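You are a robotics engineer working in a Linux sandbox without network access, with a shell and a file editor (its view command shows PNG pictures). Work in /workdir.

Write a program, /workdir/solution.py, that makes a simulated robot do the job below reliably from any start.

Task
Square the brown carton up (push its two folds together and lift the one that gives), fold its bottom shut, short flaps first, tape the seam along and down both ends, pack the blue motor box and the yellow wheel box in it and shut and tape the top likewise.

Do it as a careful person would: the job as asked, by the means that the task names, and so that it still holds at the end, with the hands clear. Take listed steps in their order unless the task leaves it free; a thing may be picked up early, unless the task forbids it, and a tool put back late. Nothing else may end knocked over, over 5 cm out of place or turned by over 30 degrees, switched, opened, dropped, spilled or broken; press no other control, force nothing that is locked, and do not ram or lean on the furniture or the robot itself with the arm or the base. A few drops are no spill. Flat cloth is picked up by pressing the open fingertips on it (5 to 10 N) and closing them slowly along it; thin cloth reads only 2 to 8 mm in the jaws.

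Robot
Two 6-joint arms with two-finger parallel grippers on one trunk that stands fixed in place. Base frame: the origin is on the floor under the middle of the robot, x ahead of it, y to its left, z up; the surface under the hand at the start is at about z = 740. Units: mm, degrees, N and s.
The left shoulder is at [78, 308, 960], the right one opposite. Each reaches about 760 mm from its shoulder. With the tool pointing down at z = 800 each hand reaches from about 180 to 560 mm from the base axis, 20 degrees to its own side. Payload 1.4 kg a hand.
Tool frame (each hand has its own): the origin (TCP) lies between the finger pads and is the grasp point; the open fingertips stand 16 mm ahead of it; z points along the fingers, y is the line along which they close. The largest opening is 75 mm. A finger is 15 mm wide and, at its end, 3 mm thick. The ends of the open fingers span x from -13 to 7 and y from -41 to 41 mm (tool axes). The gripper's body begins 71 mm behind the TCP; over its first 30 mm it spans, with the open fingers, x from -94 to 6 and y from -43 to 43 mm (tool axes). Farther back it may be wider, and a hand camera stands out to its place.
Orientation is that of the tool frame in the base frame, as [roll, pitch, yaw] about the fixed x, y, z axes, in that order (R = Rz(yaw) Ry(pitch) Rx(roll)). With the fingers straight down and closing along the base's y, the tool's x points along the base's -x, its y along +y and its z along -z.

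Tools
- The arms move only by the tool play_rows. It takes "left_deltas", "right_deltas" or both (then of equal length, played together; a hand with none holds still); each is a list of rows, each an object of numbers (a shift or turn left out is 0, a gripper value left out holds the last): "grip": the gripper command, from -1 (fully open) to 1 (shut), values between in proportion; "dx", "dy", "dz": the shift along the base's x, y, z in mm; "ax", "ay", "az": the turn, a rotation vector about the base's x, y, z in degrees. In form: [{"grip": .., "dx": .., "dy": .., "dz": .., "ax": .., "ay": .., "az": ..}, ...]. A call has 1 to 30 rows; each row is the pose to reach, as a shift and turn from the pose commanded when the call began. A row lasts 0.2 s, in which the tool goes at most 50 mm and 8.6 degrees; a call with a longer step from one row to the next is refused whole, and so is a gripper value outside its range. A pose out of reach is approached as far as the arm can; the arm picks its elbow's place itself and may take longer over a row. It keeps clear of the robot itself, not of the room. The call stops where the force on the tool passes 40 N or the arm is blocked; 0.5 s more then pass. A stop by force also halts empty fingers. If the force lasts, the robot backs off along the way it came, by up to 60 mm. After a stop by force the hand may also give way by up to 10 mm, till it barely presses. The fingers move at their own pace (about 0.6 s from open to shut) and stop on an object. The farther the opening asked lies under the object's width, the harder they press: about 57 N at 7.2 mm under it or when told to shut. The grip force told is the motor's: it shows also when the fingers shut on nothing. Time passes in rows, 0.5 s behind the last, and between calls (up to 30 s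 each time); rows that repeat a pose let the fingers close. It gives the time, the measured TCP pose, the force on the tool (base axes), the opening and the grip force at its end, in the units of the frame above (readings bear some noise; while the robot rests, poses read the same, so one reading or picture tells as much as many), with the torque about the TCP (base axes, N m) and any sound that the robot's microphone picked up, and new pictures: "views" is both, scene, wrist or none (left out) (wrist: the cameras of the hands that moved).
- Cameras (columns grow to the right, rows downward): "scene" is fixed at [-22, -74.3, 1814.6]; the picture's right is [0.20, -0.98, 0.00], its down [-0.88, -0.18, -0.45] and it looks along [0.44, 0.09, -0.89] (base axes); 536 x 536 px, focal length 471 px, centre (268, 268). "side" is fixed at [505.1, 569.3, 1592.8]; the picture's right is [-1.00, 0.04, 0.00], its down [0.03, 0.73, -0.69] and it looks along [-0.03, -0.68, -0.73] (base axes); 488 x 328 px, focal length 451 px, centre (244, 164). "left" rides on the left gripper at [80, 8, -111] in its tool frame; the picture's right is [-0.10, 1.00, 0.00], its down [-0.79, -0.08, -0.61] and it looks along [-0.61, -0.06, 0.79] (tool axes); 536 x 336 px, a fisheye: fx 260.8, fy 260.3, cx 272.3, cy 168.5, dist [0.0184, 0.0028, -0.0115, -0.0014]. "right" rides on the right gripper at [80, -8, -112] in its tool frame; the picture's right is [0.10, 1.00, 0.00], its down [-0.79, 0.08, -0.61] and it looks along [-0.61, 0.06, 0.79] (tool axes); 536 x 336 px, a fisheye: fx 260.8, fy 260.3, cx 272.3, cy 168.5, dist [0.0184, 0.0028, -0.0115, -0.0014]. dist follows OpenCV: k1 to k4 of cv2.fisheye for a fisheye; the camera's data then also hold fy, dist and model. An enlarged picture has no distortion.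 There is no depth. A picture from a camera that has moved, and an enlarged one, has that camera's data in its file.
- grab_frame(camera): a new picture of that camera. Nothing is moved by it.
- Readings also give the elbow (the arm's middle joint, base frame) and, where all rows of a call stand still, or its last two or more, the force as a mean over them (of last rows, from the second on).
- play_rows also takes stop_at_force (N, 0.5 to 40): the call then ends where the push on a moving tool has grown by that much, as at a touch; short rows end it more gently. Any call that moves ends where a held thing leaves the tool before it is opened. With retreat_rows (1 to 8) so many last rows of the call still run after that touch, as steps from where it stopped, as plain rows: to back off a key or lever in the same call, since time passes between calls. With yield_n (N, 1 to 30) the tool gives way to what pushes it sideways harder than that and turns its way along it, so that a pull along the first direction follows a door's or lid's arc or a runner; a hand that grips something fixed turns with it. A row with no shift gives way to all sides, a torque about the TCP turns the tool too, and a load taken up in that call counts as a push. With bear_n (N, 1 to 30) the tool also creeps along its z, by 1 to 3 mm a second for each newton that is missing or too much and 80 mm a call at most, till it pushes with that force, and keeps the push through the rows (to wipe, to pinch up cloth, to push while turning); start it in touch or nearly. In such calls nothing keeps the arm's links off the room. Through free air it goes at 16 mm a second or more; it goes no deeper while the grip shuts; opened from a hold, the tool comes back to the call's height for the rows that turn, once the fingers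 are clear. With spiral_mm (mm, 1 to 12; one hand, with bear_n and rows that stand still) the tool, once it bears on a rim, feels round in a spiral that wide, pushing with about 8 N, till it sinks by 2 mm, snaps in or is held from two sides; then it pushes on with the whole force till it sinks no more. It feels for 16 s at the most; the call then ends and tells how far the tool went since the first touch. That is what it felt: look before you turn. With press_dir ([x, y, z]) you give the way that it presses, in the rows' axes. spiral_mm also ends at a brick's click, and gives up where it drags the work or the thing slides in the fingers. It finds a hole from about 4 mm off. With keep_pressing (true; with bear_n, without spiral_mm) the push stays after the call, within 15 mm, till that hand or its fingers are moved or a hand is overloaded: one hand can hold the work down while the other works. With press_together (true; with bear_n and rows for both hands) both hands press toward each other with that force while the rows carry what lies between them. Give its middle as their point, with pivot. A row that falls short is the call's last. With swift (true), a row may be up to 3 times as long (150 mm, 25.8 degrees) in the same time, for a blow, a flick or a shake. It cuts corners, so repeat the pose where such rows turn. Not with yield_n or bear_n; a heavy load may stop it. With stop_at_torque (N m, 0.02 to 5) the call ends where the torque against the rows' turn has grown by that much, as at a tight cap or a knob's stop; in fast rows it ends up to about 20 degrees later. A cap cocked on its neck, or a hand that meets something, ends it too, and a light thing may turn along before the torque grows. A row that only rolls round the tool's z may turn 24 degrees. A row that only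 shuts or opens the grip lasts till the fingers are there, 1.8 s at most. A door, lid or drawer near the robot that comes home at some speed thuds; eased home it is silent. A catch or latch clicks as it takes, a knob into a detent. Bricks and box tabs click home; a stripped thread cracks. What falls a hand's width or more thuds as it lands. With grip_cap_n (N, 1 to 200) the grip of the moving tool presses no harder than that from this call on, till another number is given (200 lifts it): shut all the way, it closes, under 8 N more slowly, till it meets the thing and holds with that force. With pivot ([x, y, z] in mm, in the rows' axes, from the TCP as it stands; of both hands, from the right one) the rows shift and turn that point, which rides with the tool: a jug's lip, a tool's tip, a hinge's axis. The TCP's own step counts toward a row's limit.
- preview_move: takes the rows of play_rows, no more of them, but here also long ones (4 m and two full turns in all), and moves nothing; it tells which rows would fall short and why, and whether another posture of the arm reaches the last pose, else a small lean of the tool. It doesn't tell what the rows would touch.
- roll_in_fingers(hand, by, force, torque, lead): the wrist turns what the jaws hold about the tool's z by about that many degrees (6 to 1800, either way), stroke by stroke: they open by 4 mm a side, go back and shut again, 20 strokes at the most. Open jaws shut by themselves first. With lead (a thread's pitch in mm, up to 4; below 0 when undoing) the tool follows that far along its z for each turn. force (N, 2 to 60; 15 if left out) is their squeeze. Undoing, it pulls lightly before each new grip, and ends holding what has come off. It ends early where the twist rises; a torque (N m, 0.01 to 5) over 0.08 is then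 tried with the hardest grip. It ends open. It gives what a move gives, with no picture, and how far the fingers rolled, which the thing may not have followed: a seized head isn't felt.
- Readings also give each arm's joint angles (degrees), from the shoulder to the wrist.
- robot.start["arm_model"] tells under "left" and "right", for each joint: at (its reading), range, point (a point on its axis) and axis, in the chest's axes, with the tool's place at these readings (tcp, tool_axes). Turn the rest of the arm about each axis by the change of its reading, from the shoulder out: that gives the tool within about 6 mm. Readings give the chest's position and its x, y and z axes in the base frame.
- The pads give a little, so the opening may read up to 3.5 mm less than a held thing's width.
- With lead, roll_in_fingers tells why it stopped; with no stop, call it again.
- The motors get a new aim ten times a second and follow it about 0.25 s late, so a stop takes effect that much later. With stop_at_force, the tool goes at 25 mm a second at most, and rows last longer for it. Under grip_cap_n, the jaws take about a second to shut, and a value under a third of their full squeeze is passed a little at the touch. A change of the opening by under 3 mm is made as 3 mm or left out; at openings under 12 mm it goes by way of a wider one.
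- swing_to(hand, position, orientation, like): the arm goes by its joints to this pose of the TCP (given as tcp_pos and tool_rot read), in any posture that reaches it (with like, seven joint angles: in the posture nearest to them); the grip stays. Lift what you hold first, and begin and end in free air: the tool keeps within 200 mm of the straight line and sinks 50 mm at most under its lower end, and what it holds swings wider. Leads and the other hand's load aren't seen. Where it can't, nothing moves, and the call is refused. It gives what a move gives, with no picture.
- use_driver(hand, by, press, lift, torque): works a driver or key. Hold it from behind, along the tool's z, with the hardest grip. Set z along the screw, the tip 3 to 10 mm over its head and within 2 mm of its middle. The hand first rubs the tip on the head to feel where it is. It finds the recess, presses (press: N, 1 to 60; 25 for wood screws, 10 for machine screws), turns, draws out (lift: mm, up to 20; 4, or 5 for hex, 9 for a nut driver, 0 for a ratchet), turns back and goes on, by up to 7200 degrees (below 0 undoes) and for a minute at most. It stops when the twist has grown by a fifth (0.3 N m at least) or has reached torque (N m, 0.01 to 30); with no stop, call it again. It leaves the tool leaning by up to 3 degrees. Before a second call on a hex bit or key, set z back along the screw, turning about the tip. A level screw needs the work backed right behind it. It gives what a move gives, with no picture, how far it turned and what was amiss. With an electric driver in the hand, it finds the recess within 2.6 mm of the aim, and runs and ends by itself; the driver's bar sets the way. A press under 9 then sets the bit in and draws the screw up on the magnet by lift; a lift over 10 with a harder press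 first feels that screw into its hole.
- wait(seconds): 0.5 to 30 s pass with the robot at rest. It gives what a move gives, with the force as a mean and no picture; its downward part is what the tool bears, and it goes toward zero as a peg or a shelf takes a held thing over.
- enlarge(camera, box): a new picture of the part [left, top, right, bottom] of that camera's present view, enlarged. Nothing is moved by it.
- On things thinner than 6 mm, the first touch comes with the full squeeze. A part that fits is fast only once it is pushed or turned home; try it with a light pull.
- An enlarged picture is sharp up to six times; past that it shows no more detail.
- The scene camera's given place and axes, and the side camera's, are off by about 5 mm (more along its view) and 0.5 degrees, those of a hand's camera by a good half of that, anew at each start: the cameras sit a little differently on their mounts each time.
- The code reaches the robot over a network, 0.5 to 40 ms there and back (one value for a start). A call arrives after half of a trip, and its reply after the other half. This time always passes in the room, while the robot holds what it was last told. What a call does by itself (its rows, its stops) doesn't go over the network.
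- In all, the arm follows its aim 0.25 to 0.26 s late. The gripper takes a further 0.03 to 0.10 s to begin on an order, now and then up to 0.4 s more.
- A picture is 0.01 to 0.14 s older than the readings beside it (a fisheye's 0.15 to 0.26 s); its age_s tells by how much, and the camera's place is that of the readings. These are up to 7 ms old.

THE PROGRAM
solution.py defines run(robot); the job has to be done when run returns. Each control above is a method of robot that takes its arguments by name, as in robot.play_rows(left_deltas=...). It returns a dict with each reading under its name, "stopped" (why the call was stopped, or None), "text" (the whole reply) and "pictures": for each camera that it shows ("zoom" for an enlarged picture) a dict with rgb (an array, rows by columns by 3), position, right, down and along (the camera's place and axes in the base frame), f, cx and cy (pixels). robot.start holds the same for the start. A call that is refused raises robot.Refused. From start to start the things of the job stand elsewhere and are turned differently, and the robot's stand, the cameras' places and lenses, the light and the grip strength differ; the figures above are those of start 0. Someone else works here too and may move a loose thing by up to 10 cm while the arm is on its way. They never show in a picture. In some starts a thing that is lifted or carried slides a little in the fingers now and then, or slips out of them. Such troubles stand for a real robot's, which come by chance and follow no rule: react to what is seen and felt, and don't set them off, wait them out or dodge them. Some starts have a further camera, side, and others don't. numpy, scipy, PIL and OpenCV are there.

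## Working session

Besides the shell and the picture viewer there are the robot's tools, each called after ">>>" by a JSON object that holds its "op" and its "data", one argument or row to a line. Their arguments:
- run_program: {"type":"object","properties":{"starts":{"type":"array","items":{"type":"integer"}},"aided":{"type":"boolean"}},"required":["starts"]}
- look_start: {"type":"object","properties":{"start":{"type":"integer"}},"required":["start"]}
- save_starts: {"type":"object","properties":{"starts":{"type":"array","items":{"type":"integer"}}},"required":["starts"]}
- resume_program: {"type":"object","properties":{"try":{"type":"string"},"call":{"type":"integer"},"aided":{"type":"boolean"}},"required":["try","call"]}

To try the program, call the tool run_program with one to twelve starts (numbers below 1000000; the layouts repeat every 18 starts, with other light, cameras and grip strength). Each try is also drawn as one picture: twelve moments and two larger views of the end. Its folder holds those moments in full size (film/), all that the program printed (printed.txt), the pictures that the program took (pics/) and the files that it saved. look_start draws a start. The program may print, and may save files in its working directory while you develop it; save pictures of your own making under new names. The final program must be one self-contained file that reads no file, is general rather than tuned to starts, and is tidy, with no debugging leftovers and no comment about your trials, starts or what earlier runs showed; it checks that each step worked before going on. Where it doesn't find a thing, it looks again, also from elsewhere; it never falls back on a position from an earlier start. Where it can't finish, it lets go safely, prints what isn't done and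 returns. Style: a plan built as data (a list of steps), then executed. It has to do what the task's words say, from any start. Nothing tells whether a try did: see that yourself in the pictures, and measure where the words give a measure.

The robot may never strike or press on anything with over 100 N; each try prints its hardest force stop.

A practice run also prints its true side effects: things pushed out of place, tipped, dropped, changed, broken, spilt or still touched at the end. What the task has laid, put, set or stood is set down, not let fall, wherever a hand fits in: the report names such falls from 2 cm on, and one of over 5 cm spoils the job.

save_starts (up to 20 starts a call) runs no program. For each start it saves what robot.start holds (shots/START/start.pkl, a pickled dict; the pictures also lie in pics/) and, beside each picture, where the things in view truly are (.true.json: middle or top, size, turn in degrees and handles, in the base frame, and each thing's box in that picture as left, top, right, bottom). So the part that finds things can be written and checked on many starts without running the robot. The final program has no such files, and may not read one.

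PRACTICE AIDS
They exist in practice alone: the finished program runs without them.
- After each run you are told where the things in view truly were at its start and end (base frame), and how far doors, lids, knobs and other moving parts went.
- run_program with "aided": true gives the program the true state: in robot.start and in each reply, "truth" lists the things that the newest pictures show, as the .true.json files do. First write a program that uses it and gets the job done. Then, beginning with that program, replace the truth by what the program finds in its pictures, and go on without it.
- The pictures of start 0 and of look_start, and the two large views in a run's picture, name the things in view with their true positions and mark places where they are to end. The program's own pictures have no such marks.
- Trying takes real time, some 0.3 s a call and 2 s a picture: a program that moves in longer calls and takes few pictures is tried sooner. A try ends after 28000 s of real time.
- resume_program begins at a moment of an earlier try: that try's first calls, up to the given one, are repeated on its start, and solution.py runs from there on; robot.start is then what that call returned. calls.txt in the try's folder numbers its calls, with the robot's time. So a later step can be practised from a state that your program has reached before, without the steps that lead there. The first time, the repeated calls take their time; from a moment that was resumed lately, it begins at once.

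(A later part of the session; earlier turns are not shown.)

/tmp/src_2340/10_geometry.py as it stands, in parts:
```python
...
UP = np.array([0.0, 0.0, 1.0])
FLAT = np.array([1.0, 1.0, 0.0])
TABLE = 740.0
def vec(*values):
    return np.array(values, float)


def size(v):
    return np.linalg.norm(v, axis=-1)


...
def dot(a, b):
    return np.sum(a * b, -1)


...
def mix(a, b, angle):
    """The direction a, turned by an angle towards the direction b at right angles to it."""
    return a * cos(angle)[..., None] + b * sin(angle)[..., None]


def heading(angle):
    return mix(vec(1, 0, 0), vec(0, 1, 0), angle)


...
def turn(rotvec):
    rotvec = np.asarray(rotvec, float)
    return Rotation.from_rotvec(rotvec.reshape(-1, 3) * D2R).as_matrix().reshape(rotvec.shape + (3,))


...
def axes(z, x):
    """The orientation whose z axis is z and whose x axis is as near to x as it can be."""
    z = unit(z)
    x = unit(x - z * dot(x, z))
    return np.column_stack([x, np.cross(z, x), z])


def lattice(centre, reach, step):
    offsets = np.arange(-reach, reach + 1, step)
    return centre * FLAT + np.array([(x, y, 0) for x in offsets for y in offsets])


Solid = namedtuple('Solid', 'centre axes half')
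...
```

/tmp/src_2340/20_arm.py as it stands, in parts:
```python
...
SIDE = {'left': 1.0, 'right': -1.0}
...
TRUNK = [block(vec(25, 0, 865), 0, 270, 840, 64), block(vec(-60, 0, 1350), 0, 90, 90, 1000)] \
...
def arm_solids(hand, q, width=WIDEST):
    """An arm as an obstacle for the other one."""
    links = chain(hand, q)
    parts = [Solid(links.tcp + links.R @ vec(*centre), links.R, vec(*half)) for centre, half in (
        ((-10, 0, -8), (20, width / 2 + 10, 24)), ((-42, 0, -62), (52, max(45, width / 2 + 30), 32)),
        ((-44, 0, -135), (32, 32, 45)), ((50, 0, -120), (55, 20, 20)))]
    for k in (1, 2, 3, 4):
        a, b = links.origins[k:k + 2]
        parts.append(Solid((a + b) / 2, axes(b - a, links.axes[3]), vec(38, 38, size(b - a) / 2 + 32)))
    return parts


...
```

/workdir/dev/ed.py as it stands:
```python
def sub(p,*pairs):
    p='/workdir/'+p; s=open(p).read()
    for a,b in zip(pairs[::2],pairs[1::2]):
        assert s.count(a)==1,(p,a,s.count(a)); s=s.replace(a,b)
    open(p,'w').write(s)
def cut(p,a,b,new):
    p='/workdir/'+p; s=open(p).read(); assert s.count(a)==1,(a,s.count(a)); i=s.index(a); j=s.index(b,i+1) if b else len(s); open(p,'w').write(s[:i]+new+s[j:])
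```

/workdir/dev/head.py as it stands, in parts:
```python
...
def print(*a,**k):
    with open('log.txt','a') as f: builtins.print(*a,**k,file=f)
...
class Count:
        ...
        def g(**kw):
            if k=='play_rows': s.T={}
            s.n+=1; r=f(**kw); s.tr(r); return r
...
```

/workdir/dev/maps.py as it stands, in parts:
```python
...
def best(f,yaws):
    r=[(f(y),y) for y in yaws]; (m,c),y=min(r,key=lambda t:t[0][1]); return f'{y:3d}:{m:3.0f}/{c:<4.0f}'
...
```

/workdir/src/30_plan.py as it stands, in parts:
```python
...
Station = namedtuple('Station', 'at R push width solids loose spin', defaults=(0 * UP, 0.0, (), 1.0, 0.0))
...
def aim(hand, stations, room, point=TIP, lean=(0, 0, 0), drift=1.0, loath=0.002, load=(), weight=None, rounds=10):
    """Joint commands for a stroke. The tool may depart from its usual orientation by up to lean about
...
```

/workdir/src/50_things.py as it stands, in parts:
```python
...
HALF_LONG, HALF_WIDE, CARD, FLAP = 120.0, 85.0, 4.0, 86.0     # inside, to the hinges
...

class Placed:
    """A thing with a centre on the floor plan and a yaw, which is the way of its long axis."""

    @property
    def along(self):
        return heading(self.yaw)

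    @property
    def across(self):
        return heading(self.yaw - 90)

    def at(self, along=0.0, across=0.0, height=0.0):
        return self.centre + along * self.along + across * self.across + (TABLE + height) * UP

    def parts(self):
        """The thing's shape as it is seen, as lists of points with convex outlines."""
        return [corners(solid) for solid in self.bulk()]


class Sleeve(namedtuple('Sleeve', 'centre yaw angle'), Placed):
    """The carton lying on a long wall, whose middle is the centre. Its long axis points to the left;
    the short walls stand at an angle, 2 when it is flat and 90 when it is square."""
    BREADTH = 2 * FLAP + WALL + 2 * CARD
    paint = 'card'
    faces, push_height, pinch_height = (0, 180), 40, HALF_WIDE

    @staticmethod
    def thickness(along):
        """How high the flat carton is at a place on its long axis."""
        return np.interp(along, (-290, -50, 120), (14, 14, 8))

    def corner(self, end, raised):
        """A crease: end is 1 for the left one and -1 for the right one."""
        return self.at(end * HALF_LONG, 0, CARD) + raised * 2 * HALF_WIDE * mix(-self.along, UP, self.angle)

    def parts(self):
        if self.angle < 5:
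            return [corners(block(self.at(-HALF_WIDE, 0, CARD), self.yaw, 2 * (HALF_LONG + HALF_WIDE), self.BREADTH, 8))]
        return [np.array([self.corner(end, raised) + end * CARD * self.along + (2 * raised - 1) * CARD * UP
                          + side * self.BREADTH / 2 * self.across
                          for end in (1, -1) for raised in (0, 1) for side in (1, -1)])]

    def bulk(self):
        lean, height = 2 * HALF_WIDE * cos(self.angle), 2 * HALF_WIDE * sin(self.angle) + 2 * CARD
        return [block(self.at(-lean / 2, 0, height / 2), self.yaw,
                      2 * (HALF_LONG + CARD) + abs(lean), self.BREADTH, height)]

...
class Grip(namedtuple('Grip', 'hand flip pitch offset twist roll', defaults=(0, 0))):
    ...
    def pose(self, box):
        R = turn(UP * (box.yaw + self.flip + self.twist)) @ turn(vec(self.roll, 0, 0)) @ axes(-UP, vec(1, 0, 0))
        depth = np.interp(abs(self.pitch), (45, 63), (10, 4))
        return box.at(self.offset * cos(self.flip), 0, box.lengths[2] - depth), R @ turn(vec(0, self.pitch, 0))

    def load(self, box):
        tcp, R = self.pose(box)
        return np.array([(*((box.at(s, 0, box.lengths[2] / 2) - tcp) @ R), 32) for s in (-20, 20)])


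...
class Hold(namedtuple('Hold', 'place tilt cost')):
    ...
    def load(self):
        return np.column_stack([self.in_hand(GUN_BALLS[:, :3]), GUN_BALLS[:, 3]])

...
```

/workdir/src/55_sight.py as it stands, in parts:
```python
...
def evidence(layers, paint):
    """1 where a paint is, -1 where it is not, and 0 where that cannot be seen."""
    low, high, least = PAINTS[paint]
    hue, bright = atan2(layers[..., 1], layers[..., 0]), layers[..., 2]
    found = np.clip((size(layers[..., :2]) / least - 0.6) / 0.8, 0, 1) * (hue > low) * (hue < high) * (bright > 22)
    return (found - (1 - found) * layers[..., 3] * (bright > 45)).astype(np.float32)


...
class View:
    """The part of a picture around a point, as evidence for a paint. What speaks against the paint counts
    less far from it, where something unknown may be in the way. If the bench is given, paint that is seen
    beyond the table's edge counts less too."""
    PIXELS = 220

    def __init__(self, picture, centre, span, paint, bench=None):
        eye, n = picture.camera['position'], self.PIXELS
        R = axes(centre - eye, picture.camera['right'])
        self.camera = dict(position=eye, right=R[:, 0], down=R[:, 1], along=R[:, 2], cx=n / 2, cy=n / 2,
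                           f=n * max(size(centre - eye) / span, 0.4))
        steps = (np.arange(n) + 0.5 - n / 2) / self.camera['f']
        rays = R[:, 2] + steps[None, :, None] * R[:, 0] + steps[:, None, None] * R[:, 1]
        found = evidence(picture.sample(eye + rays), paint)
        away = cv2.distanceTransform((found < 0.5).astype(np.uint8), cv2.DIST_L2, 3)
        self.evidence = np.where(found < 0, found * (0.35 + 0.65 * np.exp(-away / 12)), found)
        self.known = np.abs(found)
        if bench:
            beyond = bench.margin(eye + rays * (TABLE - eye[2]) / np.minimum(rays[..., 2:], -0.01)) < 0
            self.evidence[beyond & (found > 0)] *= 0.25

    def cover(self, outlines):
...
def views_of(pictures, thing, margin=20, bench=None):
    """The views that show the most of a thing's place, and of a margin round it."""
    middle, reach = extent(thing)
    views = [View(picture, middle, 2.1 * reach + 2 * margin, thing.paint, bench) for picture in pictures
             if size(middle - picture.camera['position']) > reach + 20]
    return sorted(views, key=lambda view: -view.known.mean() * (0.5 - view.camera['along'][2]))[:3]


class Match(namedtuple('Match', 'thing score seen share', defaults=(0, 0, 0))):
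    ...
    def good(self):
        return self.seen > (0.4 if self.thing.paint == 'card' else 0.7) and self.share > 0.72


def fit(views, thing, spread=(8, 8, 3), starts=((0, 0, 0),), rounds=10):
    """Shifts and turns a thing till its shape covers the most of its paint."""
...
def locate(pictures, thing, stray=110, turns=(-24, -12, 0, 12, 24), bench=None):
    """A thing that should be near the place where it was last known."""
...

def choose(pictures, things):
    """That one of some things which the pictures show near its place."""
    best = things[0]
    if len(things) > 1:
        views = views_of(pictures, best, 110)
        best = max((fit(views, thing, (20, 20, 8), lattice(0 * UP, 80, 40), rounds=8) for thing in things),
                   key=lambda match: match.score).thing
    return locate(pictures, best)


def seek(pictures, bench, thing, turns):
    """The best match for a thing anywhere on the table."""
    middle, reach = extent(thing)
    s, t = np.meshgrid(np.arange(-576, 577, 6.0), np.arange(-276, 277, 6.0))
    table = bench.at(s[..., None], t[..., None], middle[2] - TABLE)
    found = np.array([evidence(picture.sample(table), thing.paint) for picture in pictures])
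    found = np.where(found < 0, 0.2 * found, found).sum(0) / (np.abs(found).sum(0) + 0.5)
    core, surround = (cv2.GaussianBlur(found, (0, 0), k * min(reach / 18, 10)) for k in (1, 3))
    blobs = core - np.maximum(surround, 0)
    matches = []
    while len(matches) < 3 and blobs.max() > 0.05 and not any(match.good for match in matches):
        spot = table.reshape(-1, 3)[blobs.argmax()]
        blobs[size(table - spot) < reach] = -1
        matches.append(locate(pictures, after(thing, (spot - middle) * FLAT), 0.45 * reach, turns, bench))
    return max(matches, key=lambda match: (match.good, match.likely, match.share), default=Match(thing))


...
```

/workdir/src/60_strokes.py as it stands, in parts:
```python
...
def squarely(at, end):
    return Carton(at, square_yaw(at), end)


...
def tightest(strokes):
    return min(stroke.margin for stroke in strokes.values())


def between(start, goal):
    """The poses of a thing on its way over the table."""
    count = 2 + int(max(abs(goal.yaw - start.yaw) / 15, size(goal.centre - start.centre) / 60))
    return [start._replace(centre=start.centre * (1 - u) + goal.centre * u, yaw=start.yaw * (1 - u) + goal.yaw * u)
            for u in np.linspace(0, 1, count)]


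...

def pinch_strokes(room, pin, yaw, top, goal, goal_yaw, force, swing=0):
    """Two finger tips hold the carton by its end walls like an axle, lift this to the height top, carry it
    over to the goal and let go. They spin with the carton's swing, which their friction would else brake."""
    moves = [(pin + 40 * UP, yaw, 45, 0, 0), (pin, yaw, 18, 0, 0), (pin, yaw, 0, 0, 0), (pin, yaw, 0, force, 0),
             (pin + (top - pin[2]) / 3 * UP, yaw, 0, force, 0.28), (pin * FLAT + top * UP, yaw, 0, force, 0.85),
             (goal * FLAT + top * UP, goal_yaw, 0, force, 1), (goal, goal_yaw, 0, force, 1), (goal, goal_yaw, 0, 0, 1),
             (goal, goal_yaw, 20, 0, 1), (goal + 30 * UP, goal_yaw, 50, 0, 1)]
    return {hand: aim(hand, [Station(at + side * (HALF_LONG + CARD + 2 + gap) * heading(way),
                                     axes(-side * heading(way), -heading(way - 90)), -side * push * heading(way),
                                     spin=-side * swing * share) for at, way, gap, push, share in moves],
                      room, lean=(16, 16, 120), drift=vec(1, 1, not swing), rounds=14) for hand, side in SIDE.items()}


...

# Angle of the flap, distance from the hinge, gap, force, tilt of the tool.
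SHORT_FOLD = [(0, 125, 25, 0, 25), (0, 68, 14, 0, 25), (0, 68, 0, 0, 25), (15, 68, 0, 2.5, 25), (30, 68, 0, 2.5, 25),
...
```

```bash
cd /workdir; cat src/10_geometry.py | sed -n 1,120p; cat dev/ed.py; cp -r src /tmp/src_0100
```

```text
import contextlib
import itertools
import math
from collections import namedtuple

import cv2
import numpy as np
from scipy.optimize import least_squares
from scipy.spatial.transform import Rotation

# ----------------------------------------------------------------------------------------- geometry
# Lengths are in mm, angles in degrees and forces in N, all in the base frame.

D2R = math.pi / 180
UP = np.array([0.0, 0.0, 1.0])
FLAT = np.array([1.0, 1.0, 0.0])
TABLE = 740.0


def vec(*values):
    return np.array(values, float)


def size(v):
    return np.linalg.norm(v, axis=-1)


def unit(v):
    v = np.asarray(v, float)
    return v / (size(v)[..., None] + 1e-12)


def dot(a, b):
    return np.sum(a * b, -1)


def sin(angle):
    return np.sin(np.multiply(angle, D2R))


def cos(angle):
    return np.cos(np.multiply(angle, D2R))


def atan2(y, x):
    return np.arctan2(y, x) / D2R


def wrap(angle, period=360):
    return (angle + period / 2) % period - period / 2


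def mix(a, b, angle):
    """The direction a, turned by an angle towards the direction b at right angles to it."""
    return a * cos(angle)[..., None] + b * sin(angle)[..., None]


def heading(angle):
    return mix(vec(1, 0, 0), vec(0, 1, 0), angle)


def bearing(v):
    return atan2(v[..., 1], v[..., 0])


def turn(rotvec):
    rotvec = np.asarray(rotvec, float)
    return Rotation.from_rotvec(rotvec.reshape(-1, 3) * D2R).as_matrix().reshape(rotvec.shape + (3,))


def turn_between(start, end):
    return Rotation.from_matrix(end @ start.T).as_rotvec() / D2R


def axes(z, x):
    """The orientation whose z axis is z and whose x axis is as near to x as it can be."""
    z = unit(z)
    x = unit(x - z * dot(x, z))
    return np.column_stack([x, np.cross(z, x), z])


def lattice(centre, reach, step):
    offsets = np.arange(-reach, reach + 1, step)
    return centre * FLAT + np.array([(x, y, 0) for x in offsets for y in offsets])


Solid = namedtuple('Solid', 'centre axes half')


def block(centre, yaw, *lengths):
    return Solid(centre, turn(UP * yaw), vec(*lengths) / 2)


def corners(solid):
    return solid.centre + (np.array(list(itertools.product((-1, 1), repeat=3))) * solid.half) @ solid.axes.T


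def distance(points, solids):
    """Signed distance from each point to the nearest solid."""
    flat = points.reshape(-1, 3).astype(np.float32)
    best = np.full(len(flat), 500, np.float32)
    for centre, R, half in solids:
        x, y, z = np.abs(R.T.astype(np.float32) @ flat.T - (centre @ R).astype(np.float32)[:, None]) \
            - half.astype(np.float32)[:, None]
        outside = np.sqrt(np.maximum(x, 0) ** 2 + np.maximum(y, 0) ** 2 + np.maximum(z, 0) ** 2)
        np.minimum(best, outside + np.minimum(np.maximum(np.maximum(x, y), z), 0), out=best)
    return best.reshape(points.shape[:-1])


def search(cost, start, spread, rounds=10, crowd=120, shrink=0.72):
    """Minimises a cost that rates many candidates at once, by a narrowing random search."""
    noise = np.random.default_rng(0)
    best = np.atleast_2d(np.asarray(start, float))
    for i in range(rounds):
        parents = best[noise.integers(len(best), size=crowd)]
        tried = np.vstack([best, parents + noise.normal(size=parents.shape) * spread * shrink ** i])
        best = tried[np.argsort(cost(tried))[:4]]
    return best[0]


def sub(p,*pairs):
    p='/workdir/'+p; s=open(p).read()
    for a,b in zip(pairs[::2],pairs[1::2]):
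        assert s.count(a)==1,(p,a,s.count(a)); s=s.replace(a,b)
    open(p,'w').write(s)
def cut(p,a,b,new):
    p='/workdir/'+p; s=open(p).read(); assert s.count(a)==1,(a,s.count(a)); i=s.index(a); j=s.index(b,i+1) if b else len(s); open(p,'w').write(s[:i]+new+s[j:])
```

```bash
cd /workdir; cat > /tmp/e.py <<'E'
exec(open('/workdir/dev/ed.py').read())
sub('src/20_arm.py',"""vec(38, 38, size(b - a) / 2 + 32)))
    return parts
""","""vec(38, 38, size(b - a) / 2 + 32)))
    return parts + [Solid(links.origins[2], parts[5].axes, vec(50, 50, 50))]
""")
sub('src/50_things.py',
'''class Placed:
''','''# A hold on the carton's two end walls: the middle between the hands, the carton's yaw, how far it is rolled
# up from lying, its skew, and how far the tools are spun.
Pinch = namedtuple('Pinch', 'at yaw roll skew spin', defaults=(0, 0))


class Placed:
''',
'''    faces, push_height, pinch_height = (0, 180), 40, HALF_WIDE

''','''    faces, push_height, limp = (0, 180), 40, True

    @property
    def skew(self):
        return min(self.angle - 90, 0)

    @property
    def squared(self):
        return self._replace(angle=90)

    @property
    def pinch(self):
        return Pinch((self.corner(1, 0) + self.corner(-1, 1)) / 2, self.yaw, 0, self.skew)

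    def shapes(self):
        return [self._replace(angle=angle) for angle in (2, 15, 30, 45, 60, 76, 92, 104)] if self.angle > 5 else [self]

''',
'''    @property
    def pinch_height(self):
        return self.rim - TABLE - (10 if self.end == 'top' else 35)
''','''    @property
    def limp(self):
        """Whether nothing keeps the walls square yet."""
        return self.end == 'bottom' and self.short < 50

    @property
    def squared(self):
        return self._replace(skew=0)

    @property
    def pinch(self):
        return Pinch(self.centre + UP * (self.rim - (10 if self.end == 'top' else 35)), self.yaw, 90, self.skew)

    def shapes(self):
        return [self._replace(skew=skew) for skew in range(-30, 19, 6)] if self.limp else [self]
''',
'''    def bulk(self):
        R = axes(mix(UP, self.across, self.LEAN), self.across)
''','''    def meets(self, eye, rays):
        hits = eye - self.at() + rays * dot(self.at() - eye, self.normal) / np.minimum(dot(rays, self.normal), -0.01)[..., None]
        return (np.abs(dot(hits, self.along)) < 210) & (np.abs(hits[..., 2] - 135) < 135)

    def bulk(self):
        R = axes(mix(UP, self.across, self.LEAN), self.across)
''')
sub('src/55_sight.py',
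'''paint that is seen
    beyond the table's edge counts less too."""''','''paint that is seen
    beyond the table's edge or on the leaflet counts less too, and the colour of card not at all."""''',
'''            self.evidence[beyond & (found > 0)] *= 0.25
''','''            self.evidence[(beyond | bench.board.meets(eye, rays) & (paint == 'card')) & (found > 0)] *= 0.25 * (paint != 'card')
''',
'''        return self.seen > (0.4 if self.thing.paint == 'card' else 0.7) and self.share > 0.72
''','''        return self.share > 0.72 and self.seen > (0.4 if self.thing.paint == 'card' else 0.55 if self.share > 0.88 else 0.7)
''')
cut('src/55_sight.py','def choose(','def seek(','''def choose(pictures, things):
    """That one of some things which the pictures show near its place, in the shape that fits best."""
    def shaped(thing):
        if len(thing.shapes()) == 1:
            return thing
        views = views_of(pictures, thing, 110)
        return max((fit(views, shape, (20, 20, 8), lattice(0 * UP, 80, 40), rounds=8) for shape in thing.shapes()),
                   key=lambda match: match.score).thing

    return max((locate(pictures, shaped(thing)) for thing in things), key=lambda match: (match.good, match.share))


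''')
cut('src/60_strokes.py','def pinch_strokes(','# Angle of the flap, distance','''def pinch_strokes(room, way, force, width):
    """Both hands press on the carton's end walls, take it along a way and let go. Shut fingers hold it like
    an axle; open ones touch each wall at two points, and so hold the carton rigidly and keep it square."""
    first, last = way[0], way[-1]
    moves = [(first, 40, 45, 0), (first, 0, 18, 0), (first, 0, 0, 0), *((pinch, 0, 0, force) for pinch in way),
             (last, 0, 0, 0), (last, 0, 20, 0), (last, 30, 50, 0)]

    def station(side, facing, pinch, rise, gap, push):
        out, axis = side * heading(pinch.yaw), mix(heading(pinch.yaw + 90), UP, pinch.roll)
        normal = turn(axis * pinch.skew) @ out
        return Station(pinch.at + rise * UP + HALF_LONG * out + (CARD + 2 + gap) * normal,
                       axes(-normal, facing * axis if width else heading(pinch.yaw + 90)), -push * out, width,
                       spin=-side * pinch.spin)

    def stroke(hand, facing):
        return aim(hand, [station(SIDE[hand], facing, *move) for move in moves], room,
                   lean=(0, 16, 0) if width else (16, 16, 120), drift=vec(1, 1, not last.spin), rounds=4 if width else 14)

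    return {hand: min((stroke(hand, facing) for facing in ((1, -1) if width else (1,))), key=lambda stroke: stroke.cost)
            for hand in SIDE}


def carry_strokes(room, carton, goal):
    """Held between the hands, the carton slides to its goal and comes square."""
    poses = between(carton, goal)
    return pinch_strokes(room, [carton.pinch] + [pose.squared.pinch for pose in poses[1:]], 5, 60 * carton.limp)


def stand_strokes(room, sleeve, goal):
    """The hands lift the lying carton and roll it so that its bottom end is up."""
    first = sleeve.pinch._replace(at=sleeve.pinch.at - 30 * sleeve.across)
    way = [Pinch((first.at * (1 - share) + goal.at() * share) * FLAT + (TABLE + height) * UP,
                 sleeve.yaw * (1 - share) + goal.yaw * share, roll)
           for share, height, roll in ((0, 101, 0), (0.1, 157, 22), (0.4, 193, 45), (0.7, 200, 68), (1, 188, 90), (1, 164, 90))]
    return pinch_strokes(room, [first, *way], 4.5, 60)


def flip_strokes(room, carton, goal):
    """Held under its middle, the standing carton swings right round. The wrists spin along as far as they can,
    since the friction of the finger tips would else brake it."""
    start, end = carton.at(0, -15, 96), goal.at(0, 10, 95)
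    for swing in (175, 130, 80, 0):
        way = [Pinch(at + rise * UP, yaw, 90, 0, share * swing) for at, yaw, rise, share in (
            (start, carton.yaw, 0, 0), (start, carton.yaw, 21, 0.28), (start, carton.yaw, 64, 0.85),
            (end, goal.yaw, 65, 1), (end, goal.yaw, 0, 1))]
        strokes = pinch_strokes(room, way, 4.5, 0)
        if tightest(strokes) > 4:
            break
    return strokes


''')
E
python3 /tmp/e.py; cat > /tmp/a.py <<'E'
exec(open('/workdir/dev/dv2.py').read())
for i in range(18):
    p=pickle.load(open(f'/tmp/pl{i}.pkl','rb')); room=TRUNK+p['bench'].bulk(); g=squarely(p['work'],'bottom')
    S=stand_strokes(room,p['opening']._replace(angle=92),g); C=carry_strokes(room,g._replace(skew=-20),g); C2=carry_strokes(room,g._replace(centre=g.centre+vec(-60,30,0),yaw=g.yaw+8,skew=12),g)
    f=lambda S:' '.join(f'{h[0]}{s.margin:.0f}/{s.cost:.0f}' for h,s in S.items())
    print(i,f(S),'|',f(C),'|',f(C2))
    if i in (0,3): print(S['left'].q,S['right'].q)
E
python3 /tmp/a.py
```

```text
0 l-2/63 r-15/1105 | l-45/12400 r7/24 | l9/18 r-14/407
[[ -2.5  60.3 105.1 -75.4   0.1  90. ]
 [  0.9  67.5 103.3 -80.8   3.5  90. ]
 [  3.3  67.2 104.3 -81.5   5.8  90. ]
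 [  3.7  67.2 104.4 -81.5   5.8  90. ]
 [  3.7  64.8 105.7 -80.4   5.8  90. ]
 [  3.9  47.2 104.4 -14.8   8.1  64.9]
 [  4.6  43.9  95.3  17.7  12.2  67.6]
 [  5.4  46.5  86.8  38.1  14.9  76.1]
 [  6.1  51.9  79.4  52.5  16.   86.1]
 [  6.1  54.7  80.2  48.9  16.   86.1]
 [  5.7  54.7  80.1  48.9  16.   86.1]
 [  3.1  57.4  75.2  59.9  16.4  77. ]
 [ -0.7  58.7  66.2  79.4  17.6  64.6]] [[ -13.3   53.   133.2  -96.2    0.    90. ]
 [  -8.8   62.7  129.3 -102.     5.5   90. ]
 [  -5.8   62.7  129.5 -102.3    9.4   90. ]
 [  -5.5   62.7  130.2 -102.9   11.    90. ]
 [  -5.6   59.7  132.3 -102.1   11.8   90. ]
 [  -5.9   45.8  136.6  -83.3   11.5  103. ]
 [  -6.8   35.6  132.7  -50.7    9.   107.4]
 [  -7.7   34.4  120.5   -2.2    7.2   95.4]
 [  -8.5   45.8   99.8   50.8    8.2   73.5]
 [  -8.6   48.5  100.5   45.9    9.    75. ]
 [  -9.    47.8  101.    44.9    9.6   76.1]
 [ -12.1   51.    95.1   61.1   11.6   62.3]
 [ -16.6   51.    88.4   81.4   14.9   48.2]]
1 l-13/229 r-10/599 | l-68/35087 r2/37 | l-12/291 r-22/1198
2 l-23/2265 r-14/1097 | l-45/12050 r9/21 | l8/19 r-14/439
3 l-10/332 r-8/396 | l-43/5480 r-11/279 | l13/15 r-4/60
[[ -38.1   53.9  127.9   88.2   33.    90. ]
 [ -31.5   62.8  127.6   79.6   24.8   90. ]
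 [ -26.5   62.7  130.1   77.2   18.2   90. ]
 [ -26.4   62.7  131.4   76.    17.4   90. ]
 [ -26.4   59.7  134.1   76.3   15.9   90. ]
 [ -19.6   38.9  138.3   87.6    9.8  117.2]
 [  -3.8    3.3  146.    10.2    2.  -114.5]
 [   6.8   11.5  132.9   -5.8    5.7  -70.6]
 [  14.2   29.8  104.    20.6    6.8  -64.3]
 [  14.5   32.4  104.4   20.2    8.3  -67. ]
 [  14.4   32.2  103.3   23.6   11.   -68.8]
 [  11.9   34.4   97.3   41.5   12.   -83. ]
 [   7.9   36.    86.3   68.    13.8 -100.6]] [[  8.   54.3 126.  -90.3   0.2  90. ]
 [ 12.2  63.3 122.3 -95.6   4.8  90. ]
 [ 15.   63.3 122.4 -95.7   8.   90. ]
 [ 15.3  63.2 122.7 -96.    9.   90. ]
 [ 15.3  60.4 124.5 -95.    9.4  90. ]
 [ 12.1  45.2 132.2 -73.3   8.8  97.9]
 [  2.4  30.  134.9 -27.4   6.2  87.5]
 [ -7.8  32.8 121.4  40.9   6.6  52.8]
 [-17.8  41.9 114.8  69.9  10.8  43. ]
 [-17.8  45.2 115.2  63.8  11.3  45.4]
 [-18.2  44.1 115.9  61.7  11.6  47.8]
 [-22.   46.6 112.5  71.5  14.9  38.5]
 [-27.6  44.2 108.8  85.6  19.9  29.9]]
4 l-10/317 r-22/2528 | l-38/8718 r-9/278 | l12/12 r-5/90
5 l-1/55 r-24/2109 | l-45/12400 r7/24 | l9/18 r-14/407
6 l-15/644 r-12/1048 | l-83/54944 r-4/82 | l-15/779 r-23/1314
7 l-10/620 r-1/66 | l-45/11369 r6/26 | l11/17 r-12/288
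8 l-1/60 r-10/692 | l-45/12404 r7/24 | l9/23 r-14/407
9 l-10/482 r-1/68 | l-45/11369 r6/26 | l11/17 r-12/288
10 l-24/1360 r-35/685 | l-46/11387 r13/19 | l-7/66 r-21/1269
11 l-34/4718 r-2/118 | l-46/11742 r11/25 | l7/23 r-22/1391
12 l-24/1360 r-35/685 | l-46/11387 r13/19 | l-7/66 r-21/1269
13 l-10/400 r-5/210 | l-44/10163 r0/40 | l13/16 r-8/149
14 l-47/1455 r-42/1539 | l-45/12730 r8/26 | l-39/744 r-23/1828
15 l-27/1882 r-18/1676 | l-45/12400 r7/24 | l9/18 r-14/407
16 l-0/51 r-11/660 | l-53/19492 r-5/98 | l7/20 r-15/476
17 l-10/327 r-8/401 | l-44/10163 r0/40 | l13/16 r-8/149
```

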